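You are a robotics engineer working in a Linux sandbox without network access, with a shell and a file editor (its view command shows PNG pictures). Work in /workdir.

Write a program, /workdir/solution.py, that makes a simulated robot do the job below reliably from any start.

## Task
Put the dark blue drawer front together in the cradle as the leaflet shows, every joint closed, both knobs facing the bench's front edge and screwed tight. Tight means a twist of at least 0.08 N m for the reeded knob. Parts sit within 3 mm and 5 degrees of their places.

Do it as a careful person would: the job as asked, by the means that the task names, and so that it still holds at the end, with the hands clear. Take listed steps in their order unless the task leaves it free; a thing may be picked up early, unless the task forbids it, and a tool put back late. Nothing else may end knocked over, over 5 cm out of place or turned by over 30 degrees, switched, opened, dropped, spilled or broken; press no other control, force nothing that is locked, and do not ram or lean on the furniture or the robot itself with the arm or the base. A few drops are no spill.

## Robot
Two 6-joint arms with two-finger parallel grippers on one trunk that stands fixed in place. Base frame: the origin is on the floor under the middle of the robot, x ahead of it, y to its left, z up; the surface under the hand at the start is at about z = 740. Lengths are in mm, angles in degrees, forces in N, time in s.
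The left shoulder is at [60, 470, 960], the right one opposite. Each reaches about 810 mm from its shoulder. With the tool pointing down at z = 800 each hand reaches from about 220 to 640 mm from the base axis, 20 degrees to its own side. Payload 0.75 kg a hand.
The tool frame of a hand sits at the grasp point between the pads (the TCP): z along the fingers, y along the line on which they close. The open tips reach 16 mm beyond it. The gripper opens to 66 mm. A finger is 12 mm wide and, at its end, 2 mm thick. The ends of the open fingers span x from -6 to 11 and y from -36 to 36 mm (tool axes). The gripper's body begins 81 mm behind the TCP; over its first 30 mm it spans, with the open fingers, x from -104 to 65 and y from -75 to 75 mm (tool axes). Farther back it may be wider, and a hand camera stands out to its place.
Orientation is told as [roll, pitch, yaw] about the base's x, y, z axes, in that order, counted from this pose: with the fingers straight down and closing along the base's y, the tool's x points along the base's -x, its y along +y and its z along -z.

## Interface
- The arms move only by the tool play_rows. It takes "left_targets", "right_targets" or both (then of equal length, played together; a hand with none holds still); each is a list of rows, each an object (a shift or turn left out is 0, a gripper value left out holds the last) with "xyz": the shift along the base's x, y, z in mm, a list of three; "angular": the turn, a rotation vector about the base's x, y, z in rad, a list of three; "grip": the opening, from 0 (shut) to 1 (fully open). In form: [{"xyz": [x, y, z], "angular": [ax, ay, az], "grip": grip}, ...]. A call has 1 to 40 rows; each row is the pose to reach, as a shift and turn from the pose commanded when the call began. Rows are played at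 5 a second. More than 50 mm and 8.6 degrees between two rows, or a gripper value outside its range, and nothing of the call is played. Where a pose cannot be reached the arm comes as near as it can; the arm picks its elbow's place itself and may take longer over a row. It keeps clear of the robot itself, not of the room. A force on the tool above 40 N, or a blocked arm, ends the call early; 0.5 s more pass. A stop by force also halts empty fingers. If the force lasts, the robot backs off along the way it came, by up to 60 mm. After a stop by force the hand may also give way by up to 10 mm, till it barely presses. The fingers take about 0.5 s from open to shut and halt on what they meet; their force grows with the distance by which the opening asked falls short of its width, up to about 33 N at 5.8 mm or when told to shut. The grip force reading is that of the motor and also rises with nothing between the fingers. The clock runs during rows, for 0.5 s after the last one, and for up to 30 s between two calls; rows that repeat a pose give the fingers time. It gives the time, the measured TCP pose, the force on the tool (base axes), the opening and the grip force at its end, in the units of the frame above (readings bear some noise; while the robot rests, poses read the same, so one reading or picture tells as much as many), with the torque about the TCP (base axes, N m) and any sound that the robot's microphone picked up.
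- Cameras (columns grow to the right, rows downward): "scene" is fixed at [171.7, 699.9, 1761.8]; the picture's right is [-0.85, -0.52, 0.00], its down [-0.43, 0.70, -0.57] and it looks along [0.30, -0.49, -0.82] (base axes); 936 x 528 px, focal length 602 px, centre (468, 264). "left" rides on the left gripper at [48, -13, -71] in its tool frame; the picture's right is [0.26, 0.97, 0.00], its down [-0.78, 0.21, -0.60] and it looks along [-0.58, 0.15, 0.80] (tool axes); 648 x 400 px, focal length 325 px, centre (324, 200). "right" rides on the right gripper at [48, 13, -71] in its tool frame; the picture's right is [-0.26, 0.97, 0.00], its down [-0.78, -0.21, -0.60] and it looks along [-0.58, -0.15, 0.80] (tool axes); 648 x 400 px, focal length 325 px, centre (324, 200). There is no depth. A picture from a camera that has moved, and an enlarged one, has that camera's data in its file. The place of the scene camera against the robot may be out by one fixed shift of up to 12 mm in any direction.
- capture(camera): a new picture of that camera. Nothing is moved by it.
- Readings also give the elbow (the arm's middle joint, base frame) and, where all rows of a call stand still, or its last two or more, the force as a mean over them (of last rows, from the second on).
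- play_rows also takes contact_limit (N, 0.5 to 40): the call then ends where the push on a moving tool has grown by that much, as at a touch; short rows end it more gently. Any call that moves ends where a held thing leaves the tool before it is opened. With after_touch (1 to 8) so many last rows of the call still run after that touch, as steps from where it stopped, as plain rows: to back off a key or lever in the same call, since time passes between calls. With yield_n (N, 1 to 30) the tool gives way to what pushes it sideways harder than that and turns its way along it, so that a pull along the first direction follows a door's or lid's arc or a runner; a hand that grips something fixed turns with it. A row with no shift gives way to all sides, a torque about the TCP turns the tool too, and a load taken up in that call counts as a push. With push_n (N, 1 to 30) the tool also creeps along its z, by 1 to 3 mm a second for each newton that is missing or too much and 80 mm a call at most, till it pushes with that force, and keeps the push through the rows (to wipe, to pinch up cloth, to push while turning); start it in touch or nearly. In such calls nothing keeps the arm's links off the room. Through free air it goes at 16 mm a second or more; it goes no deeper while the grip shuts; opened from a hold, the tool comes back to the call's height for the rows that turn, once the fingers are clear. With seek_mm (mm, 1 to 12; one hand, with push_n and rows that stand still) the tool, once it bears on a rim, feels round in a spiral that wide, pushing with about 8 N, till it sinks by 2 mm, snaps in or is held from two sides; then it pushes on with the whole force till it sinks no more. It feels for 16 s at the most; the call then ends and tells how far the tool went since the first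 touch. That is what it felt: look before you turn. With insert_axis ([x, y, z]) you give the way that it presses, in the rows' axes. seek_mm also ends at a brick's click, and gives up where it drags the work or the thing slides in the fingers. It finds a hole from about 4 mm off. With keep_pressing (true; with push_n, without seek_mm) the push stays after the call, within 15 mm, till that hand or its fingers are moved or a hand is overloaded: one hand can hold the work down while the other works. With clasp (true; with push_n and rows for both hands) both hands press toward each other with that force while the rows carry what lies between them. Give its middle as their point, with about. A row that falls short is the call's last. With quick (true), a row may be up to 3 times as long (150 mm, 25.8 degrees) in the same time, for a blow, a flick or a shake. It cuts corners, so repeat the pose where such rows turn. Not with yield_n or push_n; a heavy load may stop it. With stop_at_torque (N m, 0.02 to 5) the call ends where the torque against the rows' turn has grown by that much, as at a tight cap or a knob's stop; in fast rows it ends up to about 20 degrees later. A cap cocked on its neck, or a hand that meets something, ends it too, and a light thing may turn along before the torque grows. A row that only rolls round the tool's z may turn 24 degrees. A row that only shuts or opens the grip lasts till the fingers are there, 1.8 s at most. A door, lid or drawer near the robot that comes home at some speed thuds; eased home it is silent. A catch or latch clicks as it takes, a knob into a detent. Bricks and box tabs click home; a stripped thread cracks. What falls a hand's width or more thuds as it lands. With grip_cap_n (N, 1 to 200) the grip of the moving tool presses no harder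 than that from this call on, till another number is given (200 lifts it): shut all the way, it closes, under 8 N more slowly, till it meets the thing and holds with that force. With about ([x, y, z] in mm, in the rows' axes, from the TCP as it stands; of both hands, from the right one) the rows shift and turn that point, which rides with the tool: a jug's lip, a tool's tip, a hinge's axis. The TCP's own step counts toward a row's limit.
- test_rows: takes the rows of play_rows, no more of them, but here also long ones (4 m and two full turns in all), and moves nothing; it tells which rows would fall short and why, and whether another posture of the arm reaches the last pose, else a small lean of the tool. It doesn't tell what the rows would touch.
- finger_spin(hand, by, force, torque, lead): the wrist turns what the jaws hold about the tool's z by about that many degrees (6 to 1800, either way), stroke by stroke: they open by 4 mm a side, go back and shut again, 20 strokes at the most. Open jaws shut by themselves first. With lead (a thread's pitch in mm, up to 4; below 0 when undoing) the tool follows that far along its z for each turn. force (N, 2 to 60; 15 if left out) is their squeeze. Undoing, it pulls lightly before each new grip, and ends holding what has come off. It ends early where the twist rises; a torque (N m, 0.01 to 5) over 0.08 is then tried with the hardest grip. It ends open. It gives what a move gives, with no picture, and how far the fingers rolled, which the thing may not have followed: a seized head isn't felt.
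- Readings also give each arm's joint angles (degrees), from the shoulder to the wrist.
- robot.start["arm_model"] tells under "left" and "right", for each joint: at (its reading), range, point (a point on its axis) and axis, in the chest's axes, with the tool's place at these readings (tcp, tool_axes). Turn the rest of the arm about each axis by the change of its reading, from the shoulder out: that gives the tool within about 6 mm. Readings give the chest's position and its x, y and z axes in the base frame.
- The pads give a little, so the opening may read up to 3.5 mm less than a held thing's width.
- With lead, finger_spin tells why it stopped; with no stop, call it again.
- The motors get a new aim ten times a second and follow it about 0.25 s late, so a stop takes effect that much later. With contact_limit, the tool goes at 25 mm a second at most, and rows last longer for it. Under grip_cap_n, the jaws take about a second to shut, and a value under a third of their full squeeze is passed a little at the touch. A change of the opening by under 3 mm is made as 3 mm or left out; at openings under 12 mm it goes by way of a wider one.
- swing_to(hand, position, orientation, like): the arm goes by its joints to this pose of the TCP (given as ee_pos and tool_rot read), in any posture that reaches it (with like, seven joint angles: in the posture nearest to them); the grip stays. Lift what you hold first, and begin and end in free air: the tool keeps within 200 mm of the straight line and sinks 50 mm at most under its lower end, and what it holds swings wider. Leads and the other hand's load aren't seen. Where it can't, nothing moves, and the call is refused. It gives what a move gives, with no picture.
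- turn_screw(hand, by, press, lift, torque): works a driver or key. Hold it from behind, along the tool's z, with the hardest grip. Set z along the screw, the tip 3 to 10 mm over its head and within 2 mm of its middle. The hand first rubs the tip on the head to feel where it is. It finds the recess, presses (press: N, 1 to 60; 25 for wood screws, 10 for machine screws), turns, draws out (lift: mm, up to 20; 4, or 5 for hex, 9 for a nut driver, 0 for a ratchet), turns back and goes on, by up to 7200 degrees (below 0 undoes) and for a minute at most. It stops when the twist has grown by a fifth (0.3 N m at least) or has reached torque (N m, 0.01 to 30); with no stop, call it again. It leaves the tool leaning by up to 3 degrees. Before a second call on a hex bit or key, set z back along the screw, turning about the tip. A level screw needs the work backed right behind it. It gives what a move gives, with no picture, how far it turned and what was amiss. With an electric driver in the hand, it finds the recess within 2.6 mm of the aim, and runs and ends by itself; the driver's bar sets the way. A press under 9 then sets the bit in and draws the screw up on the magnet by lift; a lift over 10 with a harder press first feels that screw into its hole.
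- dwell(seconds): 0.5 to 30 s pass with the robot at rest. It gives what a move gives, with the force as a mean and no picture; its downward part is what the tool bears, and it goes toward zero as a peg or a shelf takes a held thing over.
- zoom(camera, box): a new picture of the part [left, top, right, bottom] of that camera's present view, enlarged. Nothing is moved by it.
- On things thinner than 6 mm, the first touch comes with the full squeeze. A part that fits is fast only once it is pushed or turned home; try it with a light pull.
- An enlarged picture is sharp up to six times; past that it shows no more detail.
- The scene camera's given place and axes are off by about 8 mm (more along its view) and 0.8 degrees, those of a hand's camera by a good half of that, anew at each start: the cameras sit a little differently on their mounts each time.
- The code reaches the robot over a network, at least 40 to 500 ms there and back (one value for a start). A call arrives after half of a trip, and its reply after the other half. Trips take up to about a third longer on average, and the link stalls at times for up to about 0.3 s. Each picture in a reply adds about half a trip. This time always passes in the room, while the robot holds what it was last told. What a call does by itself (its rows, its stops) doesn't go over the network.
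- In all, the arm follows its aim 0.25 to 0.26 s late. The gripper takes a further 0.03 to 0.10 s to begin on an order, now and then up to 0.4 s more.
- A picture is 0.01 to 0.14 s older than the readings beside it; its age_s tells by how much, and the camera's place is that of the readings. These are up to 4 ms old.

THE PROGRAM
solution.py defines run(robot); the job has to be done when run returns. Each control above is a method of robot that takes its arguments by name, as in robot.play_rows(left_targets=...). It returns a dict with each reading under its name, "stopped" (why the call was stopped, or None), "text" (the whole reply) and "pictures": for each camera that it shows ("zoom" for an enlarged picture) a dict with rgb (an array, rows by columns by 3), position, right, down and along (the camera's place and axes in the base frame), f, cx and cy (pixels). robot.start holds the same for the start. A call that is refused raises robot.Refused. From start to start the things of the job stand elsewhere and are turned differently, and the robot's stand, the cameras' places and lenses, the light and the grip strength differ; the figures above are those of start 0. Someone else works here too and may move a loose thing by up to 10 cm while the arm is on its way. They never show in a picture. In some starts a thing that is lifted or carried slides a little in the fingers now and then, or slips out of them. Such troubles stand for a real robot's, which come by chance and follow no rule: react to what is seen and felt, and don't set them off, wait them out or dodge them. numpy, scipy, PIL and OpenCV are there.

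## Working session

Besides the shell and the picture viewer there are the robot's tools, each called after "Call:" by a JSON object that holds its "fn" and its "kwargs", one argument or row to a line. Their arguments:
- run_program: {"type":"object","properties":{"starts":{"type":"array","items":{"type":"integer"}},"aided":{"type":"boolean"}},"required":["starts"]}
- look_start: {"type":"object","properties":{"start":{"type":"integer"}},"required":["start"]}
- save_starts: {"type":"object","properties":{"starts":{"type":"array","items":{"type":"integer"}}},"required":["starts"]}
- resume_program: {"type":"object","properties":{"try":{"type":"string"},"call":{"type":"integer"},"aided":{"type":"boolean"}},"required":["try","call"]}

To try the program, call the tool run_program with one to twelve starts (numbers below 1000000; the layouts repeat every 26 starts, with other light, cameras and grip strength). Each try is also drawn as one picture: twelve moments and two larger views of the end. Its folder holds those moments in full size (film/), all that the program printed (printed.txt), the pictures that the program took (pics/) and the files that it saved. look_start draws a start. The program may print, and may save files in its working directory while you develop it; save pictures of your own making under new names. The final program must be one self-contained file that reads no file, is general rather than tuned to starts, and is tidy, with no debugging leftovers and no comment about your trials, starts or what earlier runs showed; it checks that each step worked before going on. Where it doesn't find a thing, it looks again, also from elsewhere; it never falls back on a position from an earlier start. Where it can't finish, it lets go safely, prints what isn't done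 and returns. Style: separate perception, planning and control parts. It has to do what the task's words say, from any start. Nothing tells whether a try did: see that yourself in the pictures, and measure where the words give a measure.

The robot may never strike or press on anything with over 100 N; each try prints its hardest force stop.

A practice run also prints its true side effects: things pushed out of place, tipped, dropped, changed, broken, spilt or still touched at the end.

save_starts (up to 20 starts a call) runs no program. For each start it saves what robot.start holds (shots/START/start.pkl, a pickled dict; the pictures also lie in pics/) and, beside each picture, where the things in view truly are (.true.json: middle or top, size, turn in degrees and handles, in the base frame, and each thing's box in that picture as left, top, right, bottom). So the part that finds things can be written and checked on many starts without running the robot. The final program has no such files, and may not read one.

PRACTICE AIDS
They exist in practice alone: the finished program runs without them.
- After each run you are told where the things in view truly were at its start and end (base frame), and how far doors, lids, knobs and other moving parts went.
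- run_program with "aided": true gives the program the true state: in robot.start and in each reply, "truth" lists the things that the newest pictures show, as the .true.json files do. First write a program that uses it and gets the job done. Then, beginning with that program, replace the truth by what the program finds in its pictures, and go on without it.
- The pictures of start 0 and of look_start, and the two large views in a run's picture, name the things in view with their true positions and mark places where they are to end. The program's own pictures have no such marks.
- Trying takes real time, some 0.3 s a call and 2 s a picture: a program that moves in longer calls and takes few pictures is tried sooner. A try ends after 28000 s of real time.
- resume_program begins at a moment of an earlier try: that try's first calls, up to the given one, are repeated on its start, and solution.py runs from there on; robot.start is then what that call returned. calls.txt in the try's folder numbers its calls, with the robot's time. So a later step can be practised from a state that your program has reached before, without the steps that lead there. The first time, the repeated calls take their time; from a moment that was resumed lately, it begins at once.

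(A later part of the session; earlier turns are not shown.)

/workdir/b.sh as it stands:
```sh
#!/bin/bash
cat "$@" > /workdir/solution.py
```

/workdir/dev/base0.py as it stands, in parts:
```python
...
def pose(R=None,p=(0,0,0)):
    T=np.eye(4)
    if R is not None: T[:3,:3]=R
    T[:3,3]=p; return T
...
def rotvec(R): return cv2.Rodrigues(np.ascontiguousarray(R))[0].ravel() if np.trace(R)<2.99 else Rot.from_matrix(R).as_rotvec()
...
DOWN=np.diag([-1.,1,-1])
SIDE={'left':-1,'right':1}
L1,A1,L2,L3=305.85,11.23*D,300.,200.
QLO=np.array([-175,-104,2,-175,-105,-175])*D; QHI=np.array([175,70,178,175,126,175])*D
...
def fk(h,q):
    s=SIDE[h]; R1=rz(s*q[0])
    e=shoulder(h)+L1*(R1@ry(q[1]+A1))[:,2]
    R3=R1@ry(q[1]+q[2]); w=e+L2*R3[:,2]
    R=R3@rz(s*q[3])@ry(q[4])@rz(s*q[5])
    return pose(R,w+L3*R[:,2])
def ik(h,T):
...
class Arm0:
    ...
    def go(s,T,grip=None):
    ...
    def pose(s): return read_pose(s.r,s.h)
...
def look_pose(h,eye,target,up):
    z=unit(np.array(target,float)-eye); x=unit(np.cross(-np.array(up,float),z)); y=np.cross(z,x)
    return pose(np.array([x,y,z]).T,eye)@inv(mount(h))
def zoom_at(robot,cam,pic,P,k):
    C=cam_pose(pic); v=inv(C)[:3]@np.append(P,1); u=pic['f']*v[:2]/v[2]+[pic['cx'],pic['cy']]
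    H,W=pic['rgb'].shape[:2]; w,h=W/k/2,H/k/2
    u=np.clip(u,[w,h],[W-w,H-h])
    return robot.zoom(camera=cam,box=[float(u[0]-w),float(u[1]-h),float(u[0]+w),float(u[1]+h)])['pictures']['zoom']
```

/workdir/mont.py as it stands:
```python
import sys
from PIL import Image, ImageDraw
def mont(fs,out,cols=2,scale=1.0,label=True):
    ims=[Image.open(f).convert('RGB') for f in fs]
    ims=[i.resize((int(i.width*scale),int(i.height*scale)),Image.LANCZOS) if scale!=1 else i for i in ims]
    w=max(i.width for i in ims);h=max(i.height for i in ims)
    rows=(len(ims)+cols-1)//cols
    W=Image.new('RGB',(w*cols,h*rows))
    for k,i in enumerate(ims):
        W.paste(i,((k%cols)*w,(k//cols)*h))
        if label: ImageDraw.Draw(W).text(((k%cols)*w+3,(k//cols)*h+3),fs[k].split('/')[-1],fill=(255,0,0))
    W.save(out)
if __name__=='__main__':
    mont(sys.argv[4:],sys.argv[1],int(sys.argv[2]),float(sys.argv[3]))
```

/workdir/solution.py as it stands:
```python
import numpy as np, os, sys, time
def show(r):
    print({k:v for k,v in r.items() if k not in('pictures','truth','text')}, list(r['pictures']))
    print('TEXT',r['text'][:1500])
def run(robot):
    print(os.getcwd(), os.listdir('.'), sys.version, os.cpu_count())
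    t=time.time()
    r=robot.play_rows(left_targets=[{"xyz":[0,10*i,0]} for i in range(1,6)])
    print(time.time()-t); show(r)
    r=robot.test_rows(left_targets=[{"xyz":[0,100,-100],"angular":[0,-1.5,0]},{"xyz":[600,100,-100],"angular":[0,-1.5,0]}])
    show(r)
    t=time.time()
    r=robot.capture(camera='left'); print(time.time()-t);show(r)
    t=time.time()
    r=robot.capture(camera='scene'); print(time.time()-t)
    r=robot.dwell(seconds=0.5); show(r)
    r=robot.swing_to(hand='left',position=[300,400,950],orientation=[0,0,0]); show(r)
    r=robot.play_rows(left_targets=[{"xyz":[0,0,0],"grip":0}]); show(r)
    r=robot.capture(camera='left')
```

View /tmp/a.png

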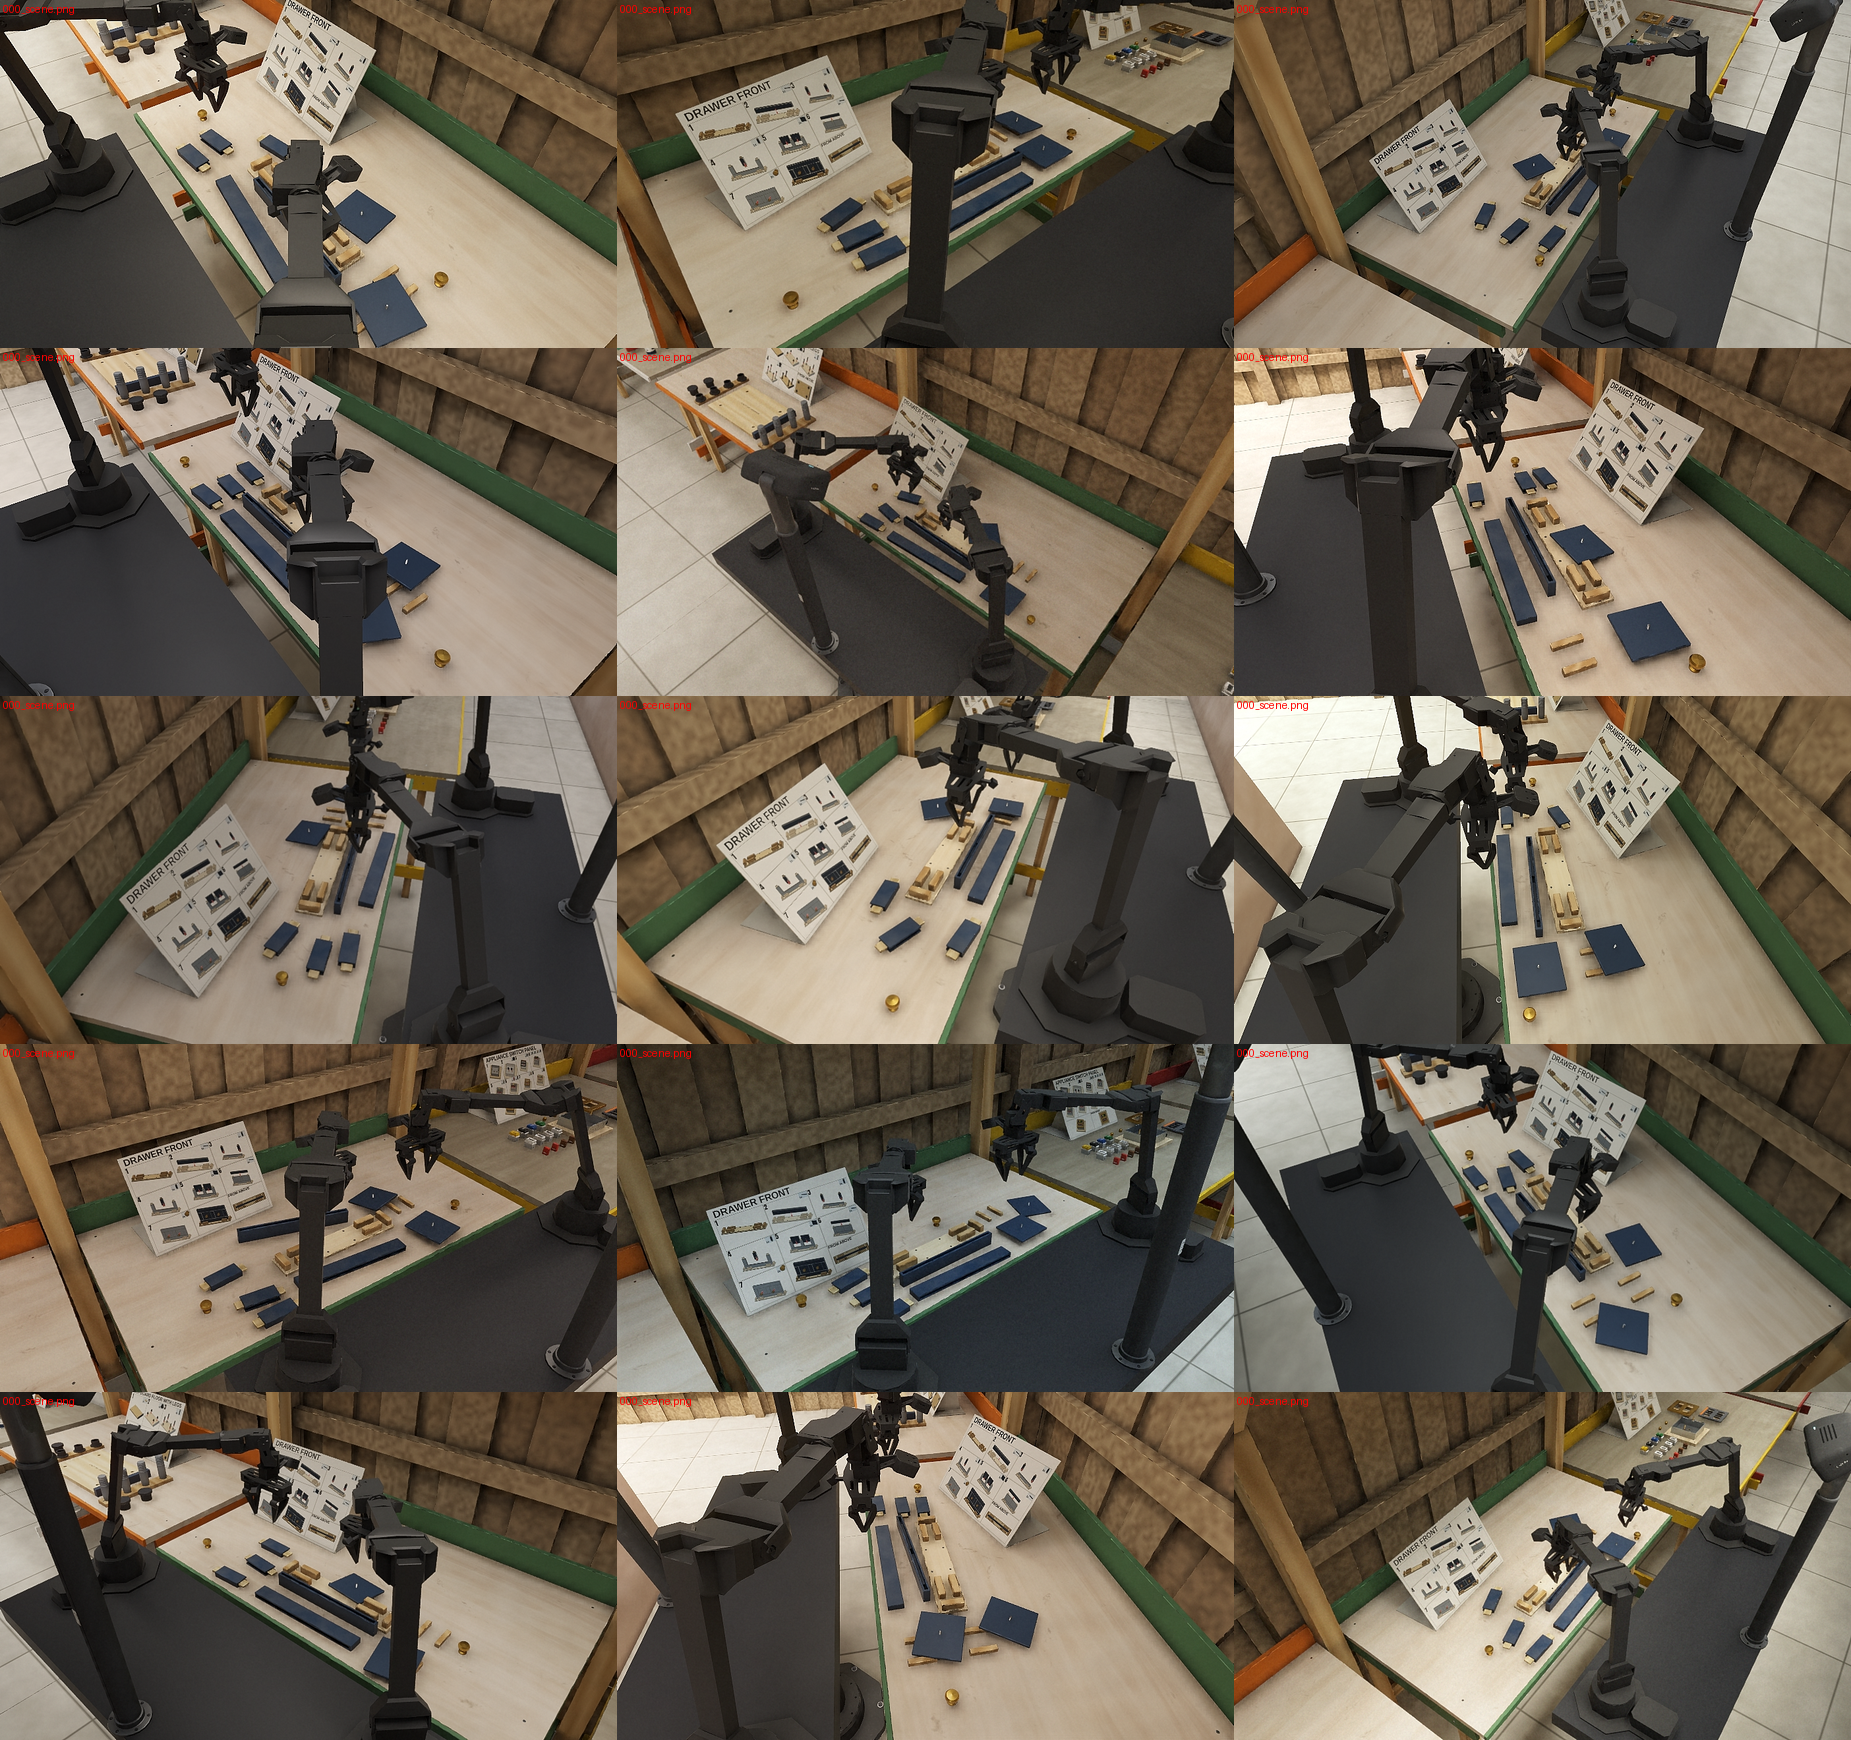

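```bash
cd /workdir; sed -i 's/300.,200.$/300.,199.7/' dev/base0.py; cat > exp/e1.py <<'EOF'
def feasible(h,T):
    q=ik(h,T); return q is not None and np.all(q>QLO+0.03) and np.all(q<QHI-0.03) and q[4]>0.2
def view(h,eye,target):
    best=None
    for a in range(0,360,10):
        T=look_pose(h,np.array(eye,float),target,[np.cos(a*D),np.sin(a*D),0.0])
        if feasible(h,T):
            pts=np.array([[0,36,16],[0,-36,16],[-104,0,-81],[65,0,-81],[0,75,-81],[0,-75,-81]])@T[:3,:3].T+T[:3,3]
            if pts[:,2].min()<800: continue
            c=np.cos(a*D)
            if best is None or c>best[0]: best=(c,T)
    return best[1]
L=[([400,380,1150],[400,380,740],[]),
   ([400,200,1150],[420,180,740],[]),
   ([390,400,940],[390,400,740],[([320,330,750],4),([412,370,750],4),([320,440,750],4)]),
   ([360,530,900],[360,420,750],[([320,440,750],5),([412,480,750],5),([496,440,750],5),([556,391,755],6)]),
   ([420,250,960],[420,250,740],[([394,255,785],4),([480,250,770],2.5)]),
   ([400,110,960],[410,100,740],[([394,100,785],4),([480,100,750],2)]),
   ([330,200,930],[460,220,740],[([480,250,770],3),([556,391,755],6)]),
   ([480,200,900],[330,200,750],[([330,250,750],4)]),
   ]
Rr=[([420,-300,1150],[420,-300,740],[]),([400,-100,1150],[440,-80,740],[]),
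   ([400,-330,930],[400,-330,740],[([391,-352,750],6)]),
   ([300,-330,900],[391,-352,750],[([391,-352,752],6),([459,-138,754],6)]),
   ([400,-230,880],[459,-138,750],[([459,-138,754],6)]),
   ([430,-80,960],[450,-60,740],[([394,-55,785],4),([480,-60,770],2.5)]),
   ]
def run(robot):
    t=time.time()
    A={h:Arm0(robot,h) for h in SIDE}
    home={'left':pose(DOWN,[300,450,1050]),'right':pose(DOWN,[300,-450,1050])}
    for h in SIDE: A[h].go(home[h])
    robot.capture(camera='scene')
    for h,lst in (('left',L),('right',Rr)):
        a=A[h]
        for eye,tg,zs in lst:
            T=view(h,eye,tg)
            up=a.cmd.copy(); 
            a.go(T)
            pic=robot.capture(camera=h)['pictures'][h]
            for P,k in zs: zoom_at(robot,h,pic,P,k)
            print(h,eye,a.r['time'],time.time()-t,(a.pose()[:3,3]-T[:3,3]).round(1),(rotvec(a.pose()[:3,:3]@T[:3,:3].T)/D).round(1))
        a.go(home[h])
EOF
./b.sh dev/base0.py exp/e1.py; python3 -c "
from solution import *
for h,lst in (('left',L),('right',Rr)):
    for eye,tg,zs in lst:
        T=view(h,eye,tg); print(T[:3,3].round(),T[:3,2].round(2),(ik(h,T)/D).round())
"
```

```text
[ 402.  380. 1063.] [ 0.6  0.  -0.8] [  22.  -22.  119.  -17.   50. -166.]
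[ 407.  196. 1064.] [ 0.63 -0.04 -0.77] [  51.   -2.  100.  -34.   57. -131.]
[392. 400. 853.] [ 0.59  0.1  -0.8 ] [ 23.   0. 145. -81.  19. -87.]
[362. 479. 830.] [ 0.6  -0.47 -0.65] [-29.  11. 151.  95.  45.  61.]
[422. 250. 873.] [ 0.6  0.  -0.8] [  42.   11.  124.  -57.   29. -106.]
[406. 106. 874.] [ 0.63 -0.04 -0.77] [ 58.  25. 102. -52.  41. -99.]
[381. 207. 860.] [ 0.93 -0.09 -0.35] [  61.   24.  136. -115.   60.  -48.]
[420. 200. 837.] [-0.15  0.   -0.99] [  35.   33.   86.    5.   68. -162.]
[ 422. -300. 1063.] [ 0.6 -0.  -0.8] [  35.  -11.  109.  -25.   53. -150.]
[ 411.  -96. 1064.] [ 0.67  0.04 -0.74] [  59.   13.   82.  -38.   64. -124.]
[ 402. -330.  843.] [ 0.6 -0.  -0.8] [ 32.   7. 139. -83.  19. -85.]
[ 345. -343.  827.] [ 0.37 -0.69 -0.62] [ 52.  25. 123. -51.  69.  -5.]Traceback (most recent call last):
  File "<string>", line 5, in <module>
    T=view(h,eye,tg); print(T[:3,3].round(),T[:3,2].round(2),(ik(h,T)/D).round())
  File "/workdir/solution.py", line 95, in view
    return best[1]
           ~~~~^^^
TypeError: 'NoneType' object is not subscriptable
```

Call:
{"fn": "run_program", "kwargs": {
  "starts": [0]
}}

```text
start 0: the program crashed; ended at 72 s after 47 calls; force stops 0; side effects: none; picture: runs/005_start0/film.png
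truly, at the start (base frame, mm): frame rail middle [394.0, 100.0, 762.0], turned -88.0 degrees; frame rail middle [310.0, 102.0, 750.0], turned -88.0 degrees; frame stile middle [320.0, 384.0, 750.0], turned 2.0 degrees; frame muntin middle [412.0, 423.0, 750.0], turned 5.0 degrees; frame stile middle [496.0, 386.0, 750.0], turned 1.0 degrees; infill panel middle [569.0, -10.0, 756.0], turned 87.0 degrees; infill panel middle [391.0, -352.0, 750.0], turned 55.0 degrees; reeded knob middle [556.0, 391.0, 754.0], turned 169.0 degrees; reeded knob middle [459.0, -138.0, 754.0], turned -161.0 degrees
truly, at the end (base frame, mm): frame rail middle [394.0, 100.0, 762.0], turned -88.0 degrees; frame rail middle [310.0, 102.0, 750.0], turned -88.0 degrees; frame stile middle [320.0, 384.0, 750.0], turned 2.0 degrees; frame muntin middle [412.0, 423.0, 750.0], turned 5.0 degrees; frame stile middle [496.0, 386.0, 750.0], turned 1.0 degrees; infill panel middle [569.0, -10.0, 756.0], turned 87.0 degrees; infill panel middle [391.0, -352.0, 750.0], turned 55.0 degrees; reeded knob middle [556.0, 391.0, 754.0], turned 169.0 degrees; reeded knob middle [459.0, -138.0, 754.0], turned -161.0 degrees
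left [400, 380, 1150] 12.1 36.70944046974182 [0.1 0.1 6.4] [0.6 1.1 1. ]
left [400, 200, 1150] 14.2 43.621280670166016 [-0.5  1.7  1.8] [1.  1.3 0.4]
left [390, 400, 940] 17.1 54.24984812736511 [-2.1 -0.6  5.8] [1.  0.9 0.5]
left [360, 530, 900] 28.8 91.07090044021606 [ 0.  -0.1  5.9] [ 1.2  0.9 -0.5]
left [420, 250, 960] 41.1 129.46504282951355 [-1.4  4.7  3.2] [1.1 1.2 1. ]
left [400, 110, 960] 43.0 137.75098419189453 [-0.7  4.8  3.5] [1.4 1.3 0.6]
left [330, 200, 930] 45.5 146.51683020591736 [ 0.4  2.1 -6.4] [2.1 1.7 1.2]
left [480, 200, 900] 50.2 161.51060605049133 [-2.4  1.6  3.2] [ 1.3  1.1 -0.4]
right [420, -300, 1150] 62.9 197.66800928115845 [-2.7 -2.7  4.9] [-1.3  1.1 -1.3]
right [400, -100, 1150] 65.0 204.63674116134644 [-1.2 -0.8  2.6] [-1.8  1.  -1. ]
right [400, -330, 930] 68.2 215.22115993499756 [-2.4 -2.4 -0.1] [-1.9  1.8 -0.8]
right [300, -330, 900] 72.0 227.20289969444275 [-3.  -4.9  8.1] [ 0.3  1.8 -0.5]
Traceback (most recent call last):
  File "solution.py", line 120, in run
    T=view(h,eye,tg)
  File "solution.py", line 95, in view
    return best[1]
           ~~~~^^^
TypeError: 'NoneType' object is not subscriptable
```

```bash
cd /workdir; ls runs/005_start0/pics/*.png | xargs -n1 basename | tr '\n' ' '; cd runs/005_start0/pics; python3 ../../../mont.py /tmp/a.png 3 1 $(ls *_left.png *_zoom.png | sort | sed -n 2,13p); python3 ../../../mont.py /tmp/b.png 3 1 $(ls *_left.png *_zoom.png | sort | sed -n 14,25p);  python3 ../../../mont.py /tmp/c.png 3 1 $(ls *_right.png *_zoom.png | sort | tail -7)
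```

```text
000_left.png 000_right.png 000_scene.png 004_scene.png 007_left.png 009_left.png 011_left.png 012_zoom.png 014_zoom.png 015_zoom.png 019_left.png 020_zoom.png 021_zoom.png 022_zoom.png 023_zoom.png 027_left.png 028_zoom.png 029_zoom.png 031_left.png 033_zoom.png 034_zoom.png 036_left.png 037_zoom.png 038_zoom.png 041_left.png 042_zoom.png 047_right.png 049_right.png 052_right.png 053_zoom.png 055_right.png 056_zoom.png 057_zoom.png 
```

View /tmp/a.png

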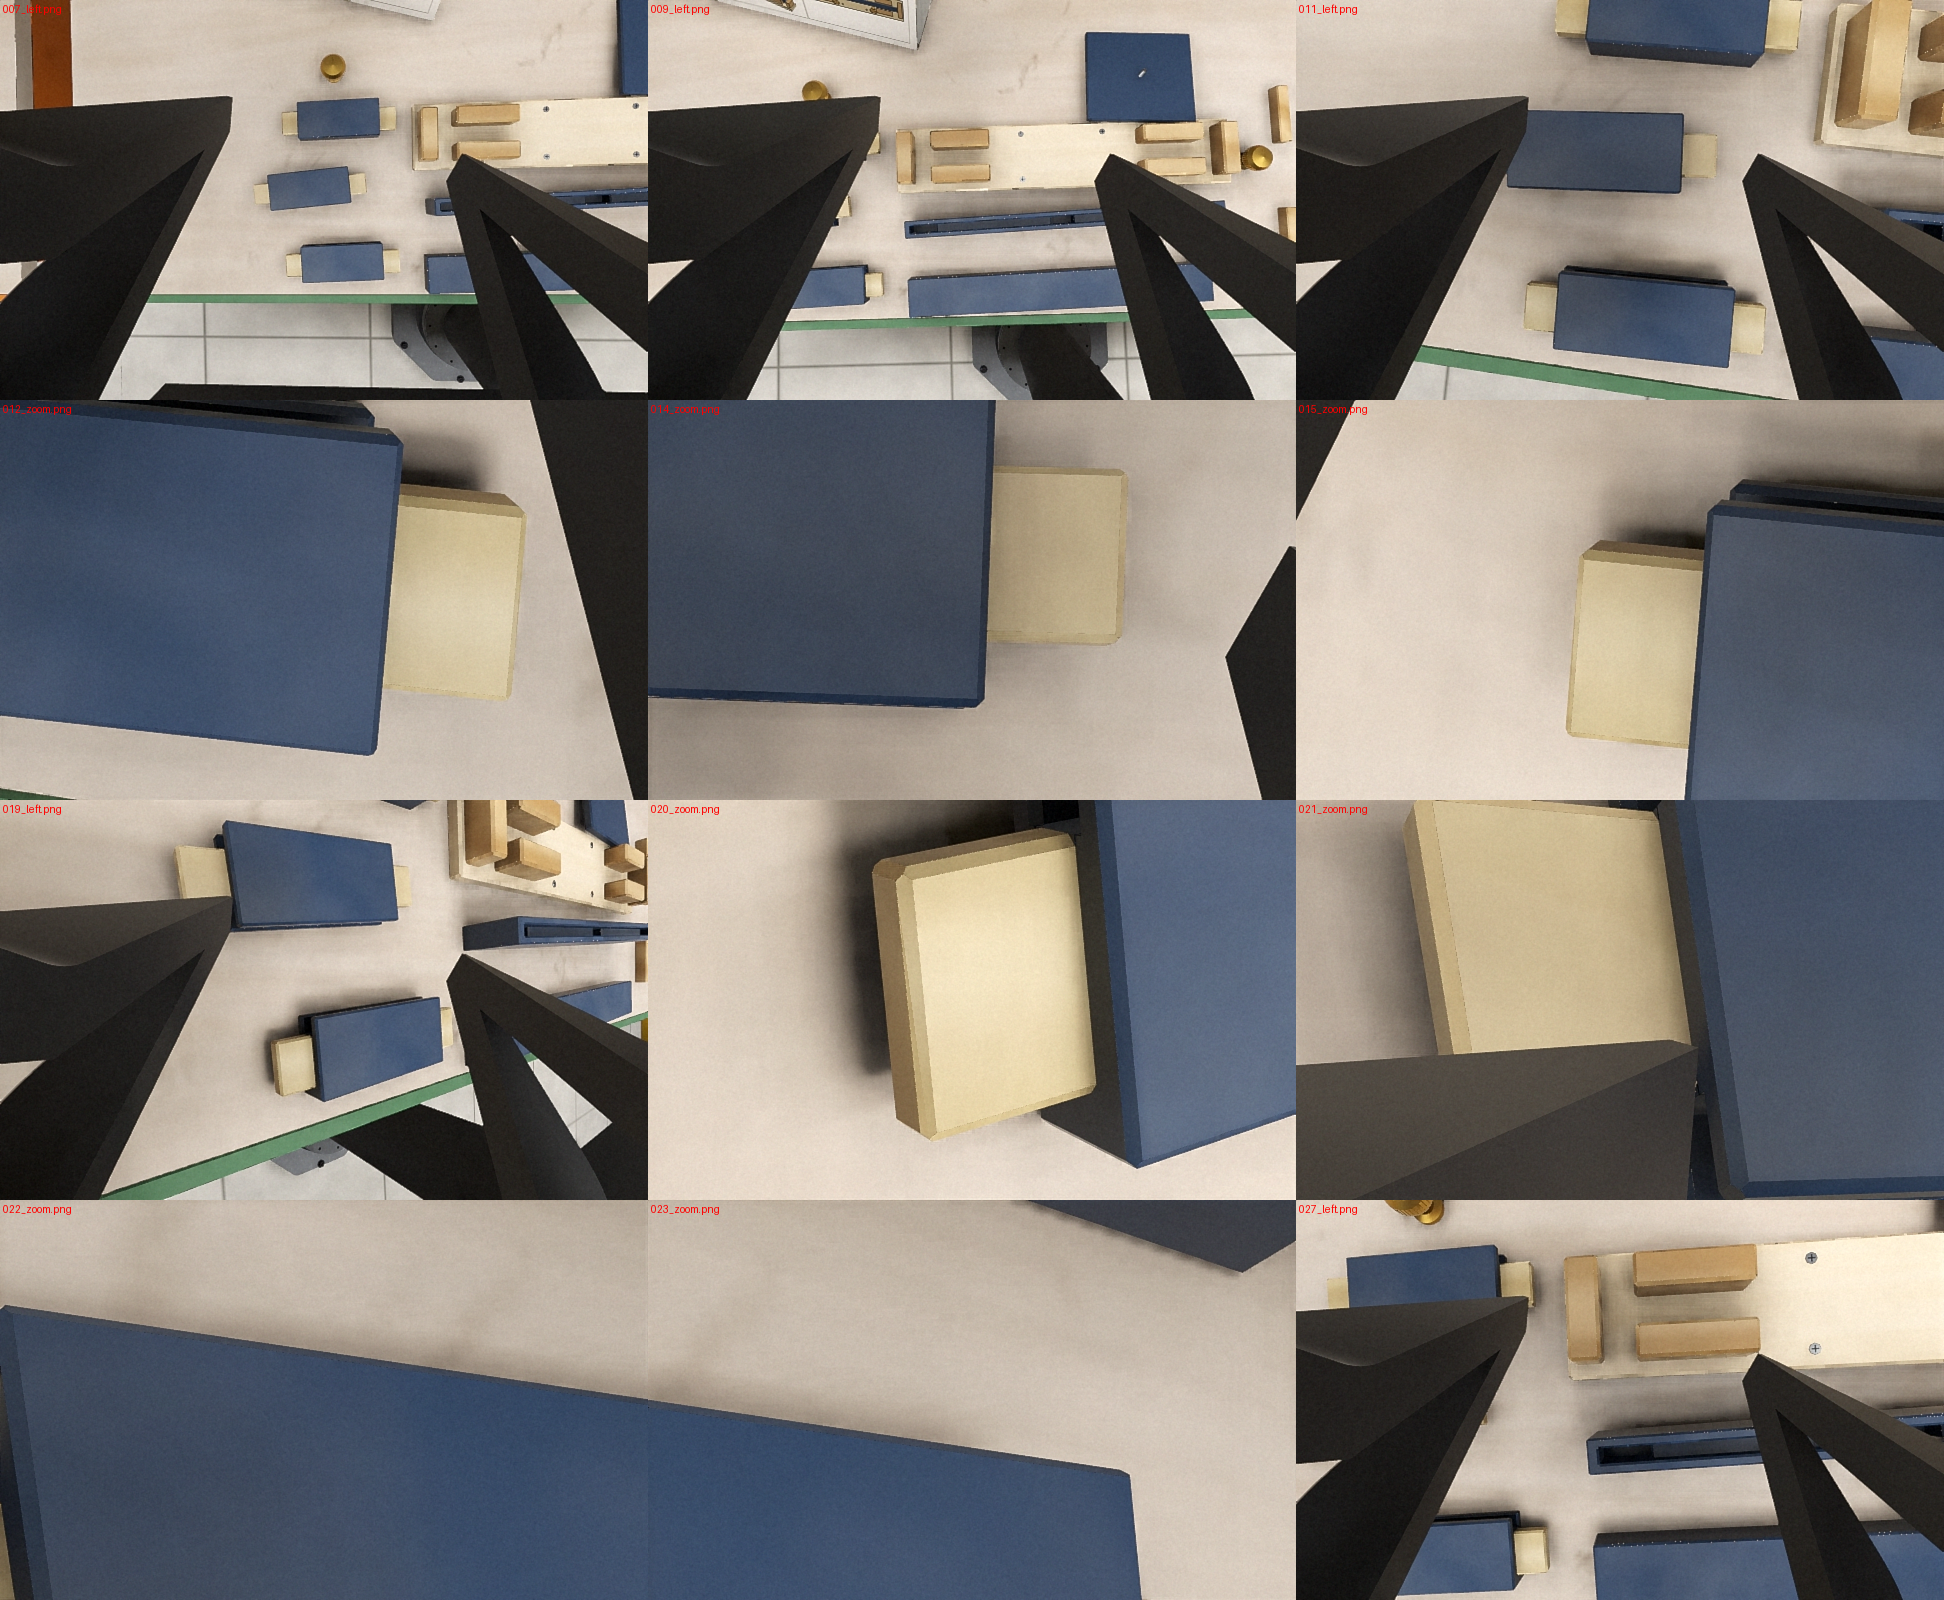

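View /tmp/b.png

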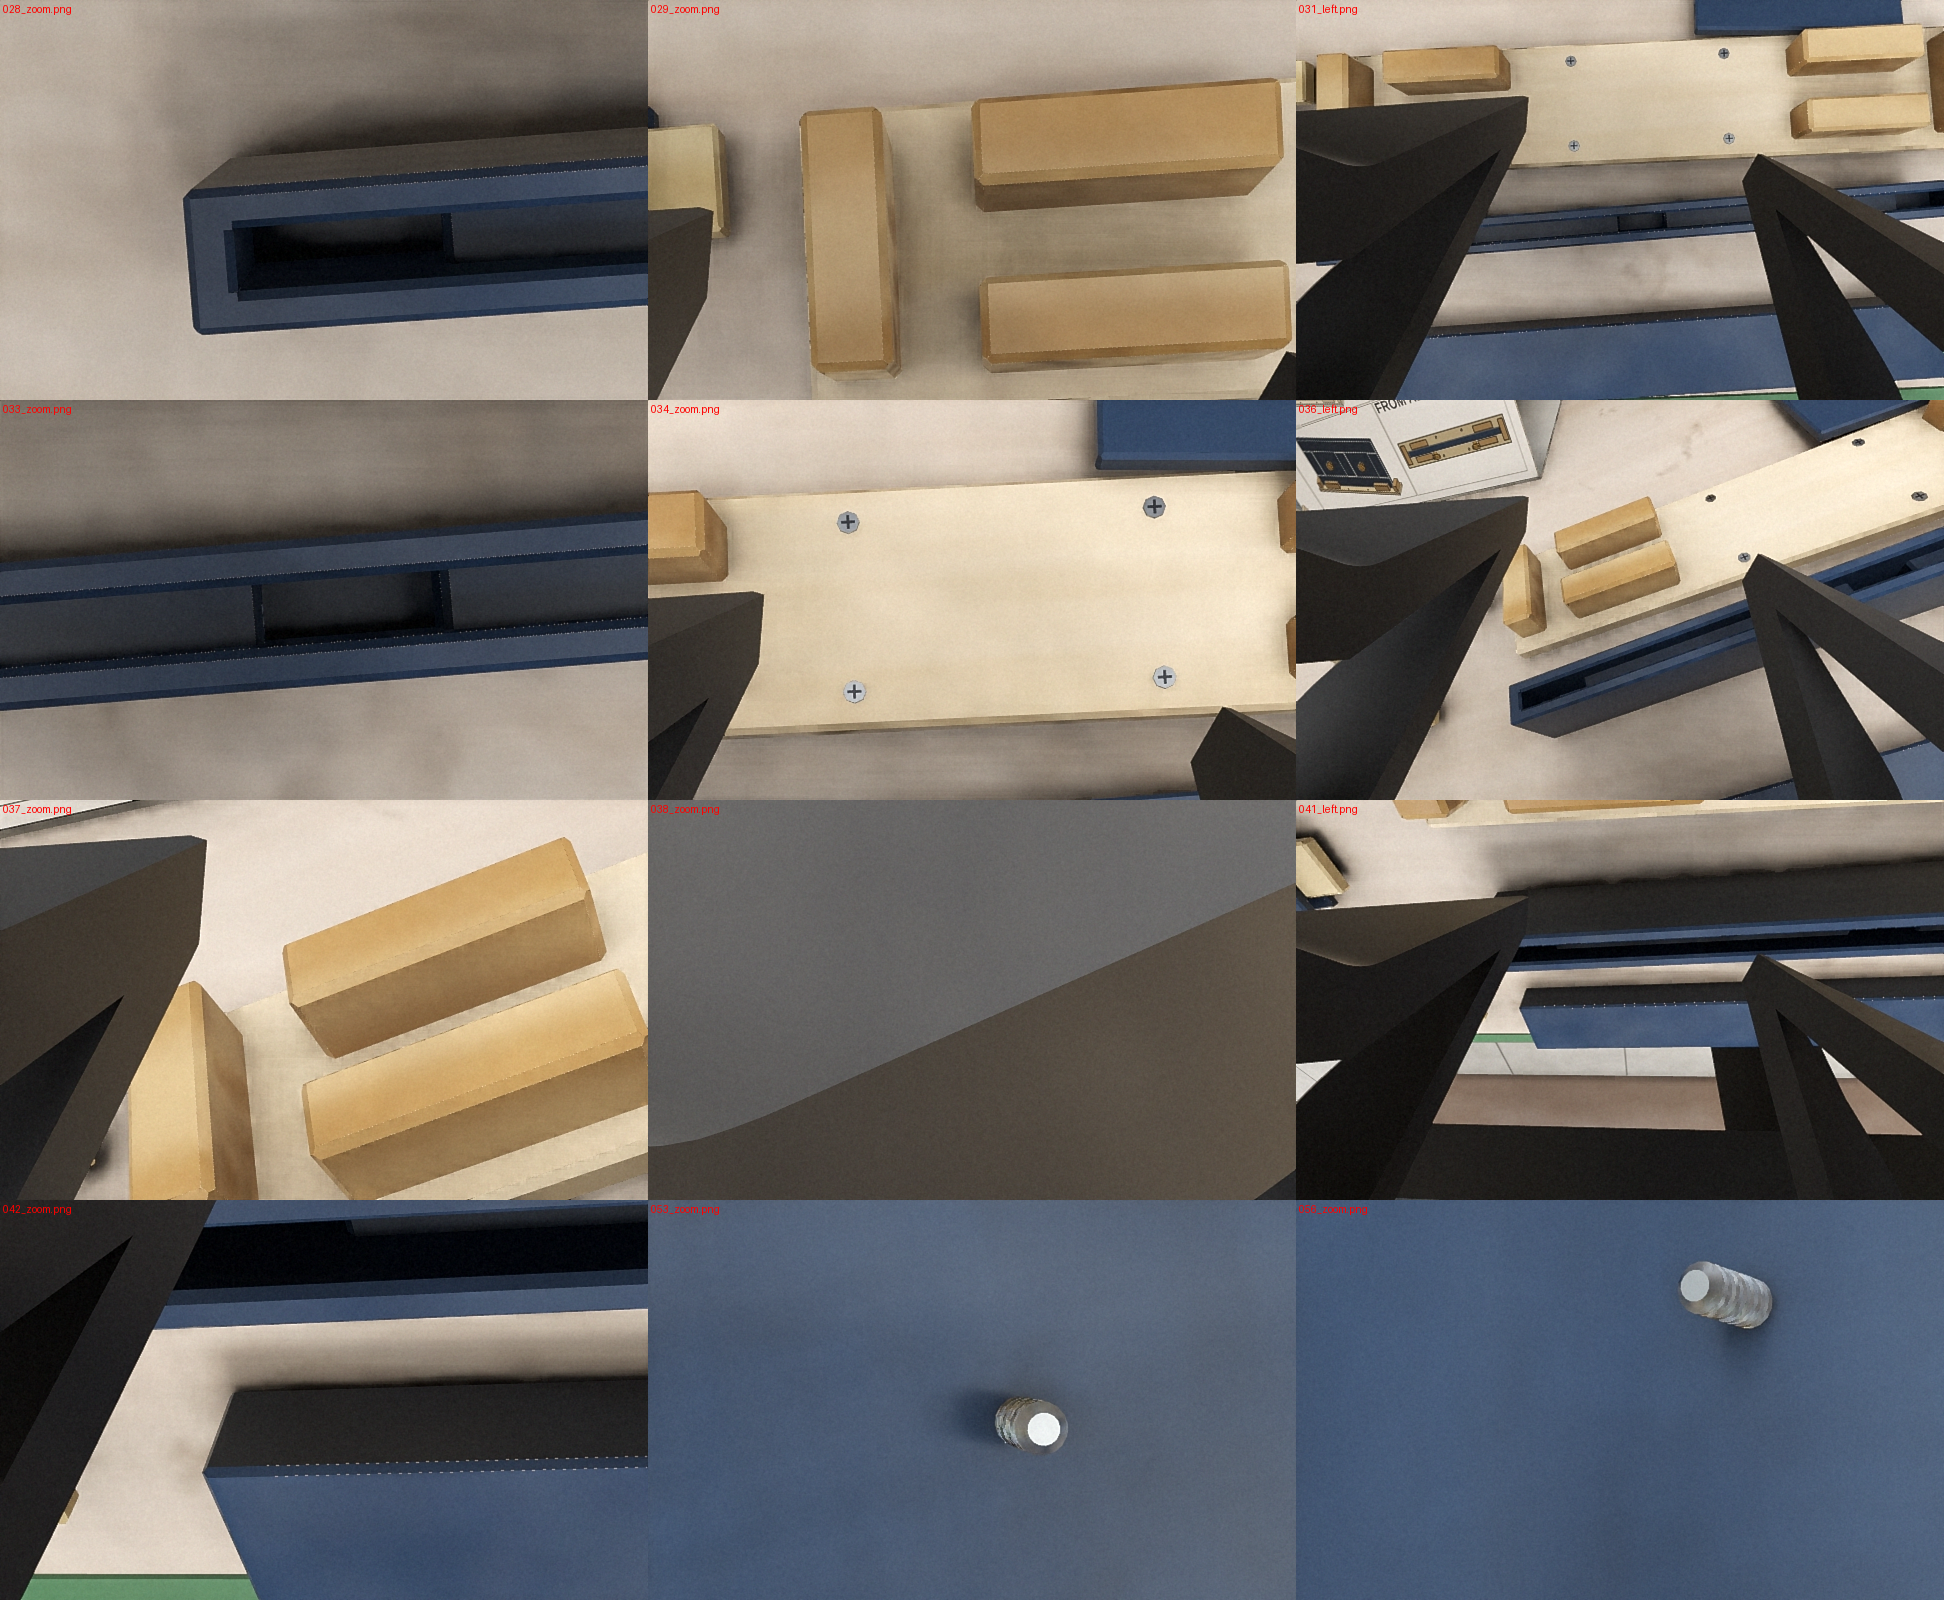

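View /tmp/c.png

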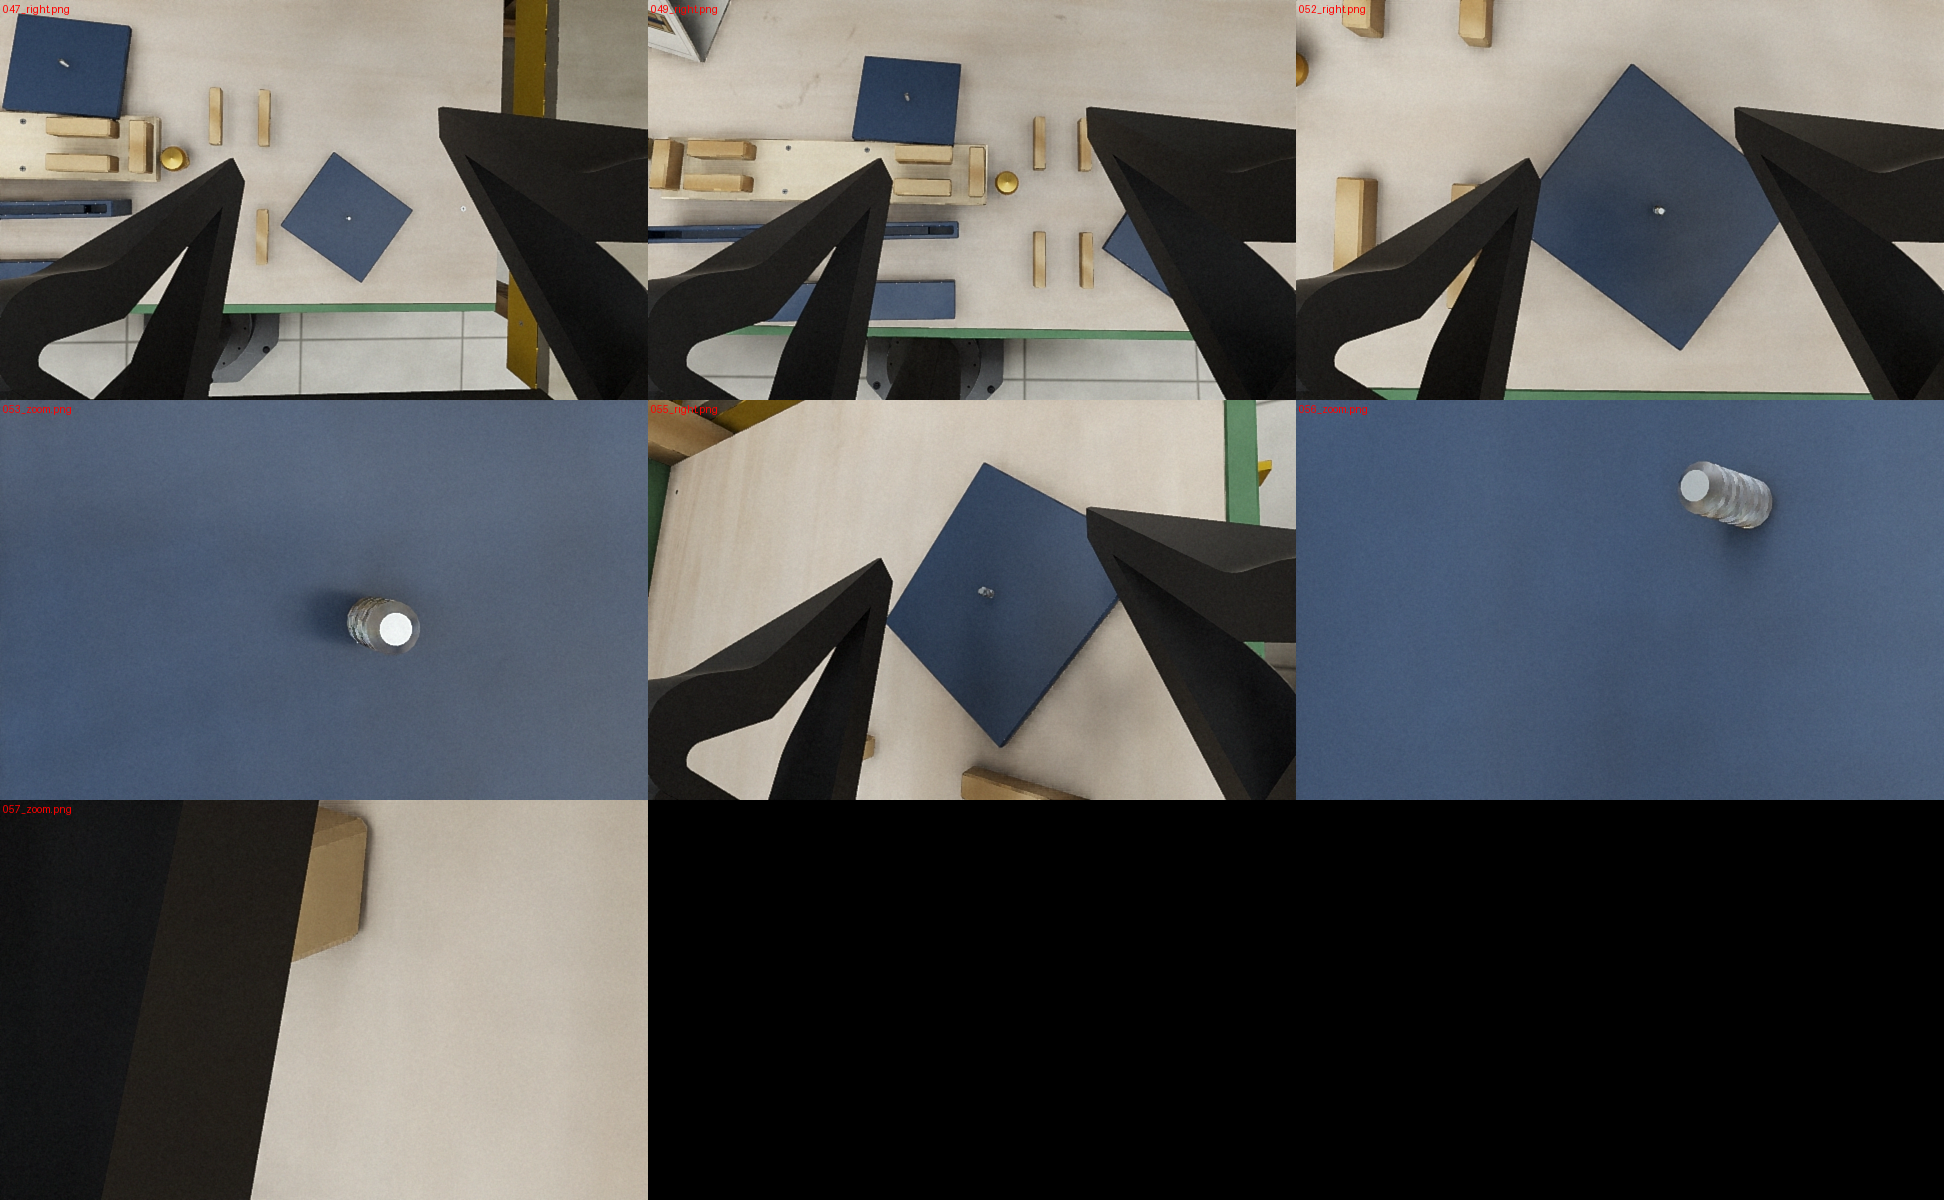

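```bash
cd /workdir; cat > exp/e2.py <<'EOF'
import os
def feasible(h,T):
    q=ik(h,T); return q is not None and np.all(q>QLO+0.05) and np.all(q<QHI-0.05) and q[4]>0.35
def play2(robot,A,paths,grip=None):
    n=max(len(p) for p in paths.values()); kw={}
    for h,P in paths.items():
        P=P+[P[-1]]*(n-len(P)); a=A[h]
        kw[h+'_targets']=[dict(xyz=(T[:3,3]-a.cmd[:3,3]).tolist(),angular=rotvec(T[:3,:3]@a.cmd[:3,:3].T).tolist(),**({} if grip is None else {'grip':grip})) for T in P]
        a.cmd=P[-1]
    r=robot.play_rows(**kw)
    if r['stopped']: print('STOP',r['stopped'])
    return r
def jpath(h,T0,T1):
    q0,q1=ik(h,T0),ik(h,T1); n=1
    while True:
        P=[fk(h,q0+(q1-q0)*k/n) for k in range(n+1)]
        if all(np.linalg.norm(a[:3,3]-b[:3,3])<45 and np.linalg.norm(rotvec(a[:3,:3]@b[:3,:3].T))<8.2*D for a,b in zip(P,P[1:])): return P[1:]
        n+=1
def lowest(T):
    return (np.array([[0,36,16],[0,-36,16],[-104,0,-81],[65,0,-81],[0,75,-81],[0,-75,-81],[-104,0,-130],[0,0,-240]])@T[:3,:3].T+T[:3,3])
def sample(h,cur,rng,cy):
    s=SIDE[h]; q0=ik(h,cur)
    for _ in range(20000):
        eye=np.array([rng.uniform(280,520),cy-s*rng.uniform(130,330),rng.uniform(900,1120)])
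        tg=np.array([rng.uniform(380,470),cy-s*rng.uniform(60,220),750])
        a=rng.uniform(0,2*np.pi); T=look_pose(h,eye,tg,[np.cos(a),np.sin(a),0.01])
        if not feasible(h,T): continue
        P=jpath(h,cur,T)
        if not 4<=len(P)<=11: continue
        pts=np.vstack([lowest(X) for X in P])
        if pts[:,2].min()<830 or (-s*(pts[:,1]-cy)).min()<45 or pts[:,0].max()>560 or pts[:,0].min()<200: continue
        return P
def run(robot):
    t=time.time(); rng=np.random.default_rng(int(os.getcwd().split('start')[-1]))
    cy=np.mean([x['centre'][1] for x in robot.start['truth'] if x['name']=='frame rail'])
    A={h:Arm0(robot,h) for h in SIDE}; log=[]
    def rec(r,pics=True):
        e=dict(r={k:v for k,v in r.items() if k not in('pictures','truth')},cmd={h:A[h].cmd for h in A},pics={})
        if pics:
            for h in SIDE: e['pics'][h]=robot.capture(camera=h)['pictures'][h]
        log.append(e); pickle.dump(dict(log=log,start=robot.start),open('log.pkl','wb'))
    r=play2(robot,A,{h:jpath(h,A[h].cmd,pose(DOWN,[380,cy-SIDE[h]*230,1000])) for h in SIDE}); rec(r)
    for k in range(14):
        r=play2(robot,A,{h:sample(h,A[h].cmd,rng,cy) for h in SIDE},grip=[1,1,1,0.7,0.4,0,1][k%7]); rec(r)
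    print('views',r['time'],time.time()-t)
    for d in [0.3]*5+[-0.3]*8+[1.5,0.1,0.1,0.1,0.1,-1.5,-0.1,-0.1,0,0]:
        r=play2(robot,A,{h:[fk(h,ik(h,A[h].cmd)+d*D*np.array([1,-1,1,2,2,2]))] for h in SIDE}); rec(r,False)
    print('steps',r['time'],time.time()-t)
EOF
./b.sh dev/base0.py exp/e2.py; python3 -c "
from solution import *
rng=np.random.default_rng(0)
for h in SIDE:
    cur=pose(DOWN,[380,100-SIDE[h]*230,1000])
    for k in range(14):
        t=time.time();P=sample(h,cur,rng,100); cur=P[-1]; print(len(P),(ik(h,cur)/D).round(),round(time.time()-t,2))
"
```

```text
7 [ 8. 15. 83. 37. 94. 43.] 0.01
5 [ -7.   8. 120.  69.  81.  16.] 0.06
8 [-14.  -7. 135.  78.  64.  69.] 0.08
6 [ 16.  -1. 110.  55.  58.  73.] 0.05
9 [ -8.   1. 112.  37.  92.  -2.] 0.07
8 [ 4. 14. 90. 49. 79. 70.] 0.03
7 [ 14.  17. 102.  47.  55. 119.] 0.05
11 [-14.   7. 108.  52.  98.  26.] 0.01
4 [ -6.  38.  84.  50. 100.  35.] 0.04
7 [ 10.  -3. 103.  23.  91.  18.] 0.02
5 [ -2.  -1. 120.  42.  77.  24.] 0.01
6 [  1.  24.  98.  42.  98. -12.] 0.1
11 [ 17.  -1. 145. 103.  42.   4.] 0.01
9 [  1. -10. 126.  38.  75.  -3.] 0.12
10 [ 49.  16.  85.   3.  79. -25.] 0.01
5 [ 45.  16. 113.   8.  31. -61.] 0.0
5 [ 63.  19. 102. -35.  52. -25.] 0.08
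10 [  31.   23.   98.   33.   27. -157.] 0.02
6 [  43.   21.   82.   -5.   38. -155.] 0.09
10 [ 54.  25.  89. -19.  50. -62.] 0.01
4 [ 45.  15.  96. -19.  48. -97.] 0.04
6 [ 45.  25.  92.  -7.  54. -63.] 0.01
8 [  51.    9.  101.  -30.   47. -100.] 0.03
6 [ 56.  19. 101. -26.  55. -51.] 0.0
4 [ 55.  43.  49. -21.  96. -90.] 0.0
10 [ 52.  18. 106. -11.  57. -17.] 0.03
8 [ 57.  31.  88. -40.  54. -54.] 0.02
5 [ 45.  44.  37. -10.  99. -96.] 0.03
```

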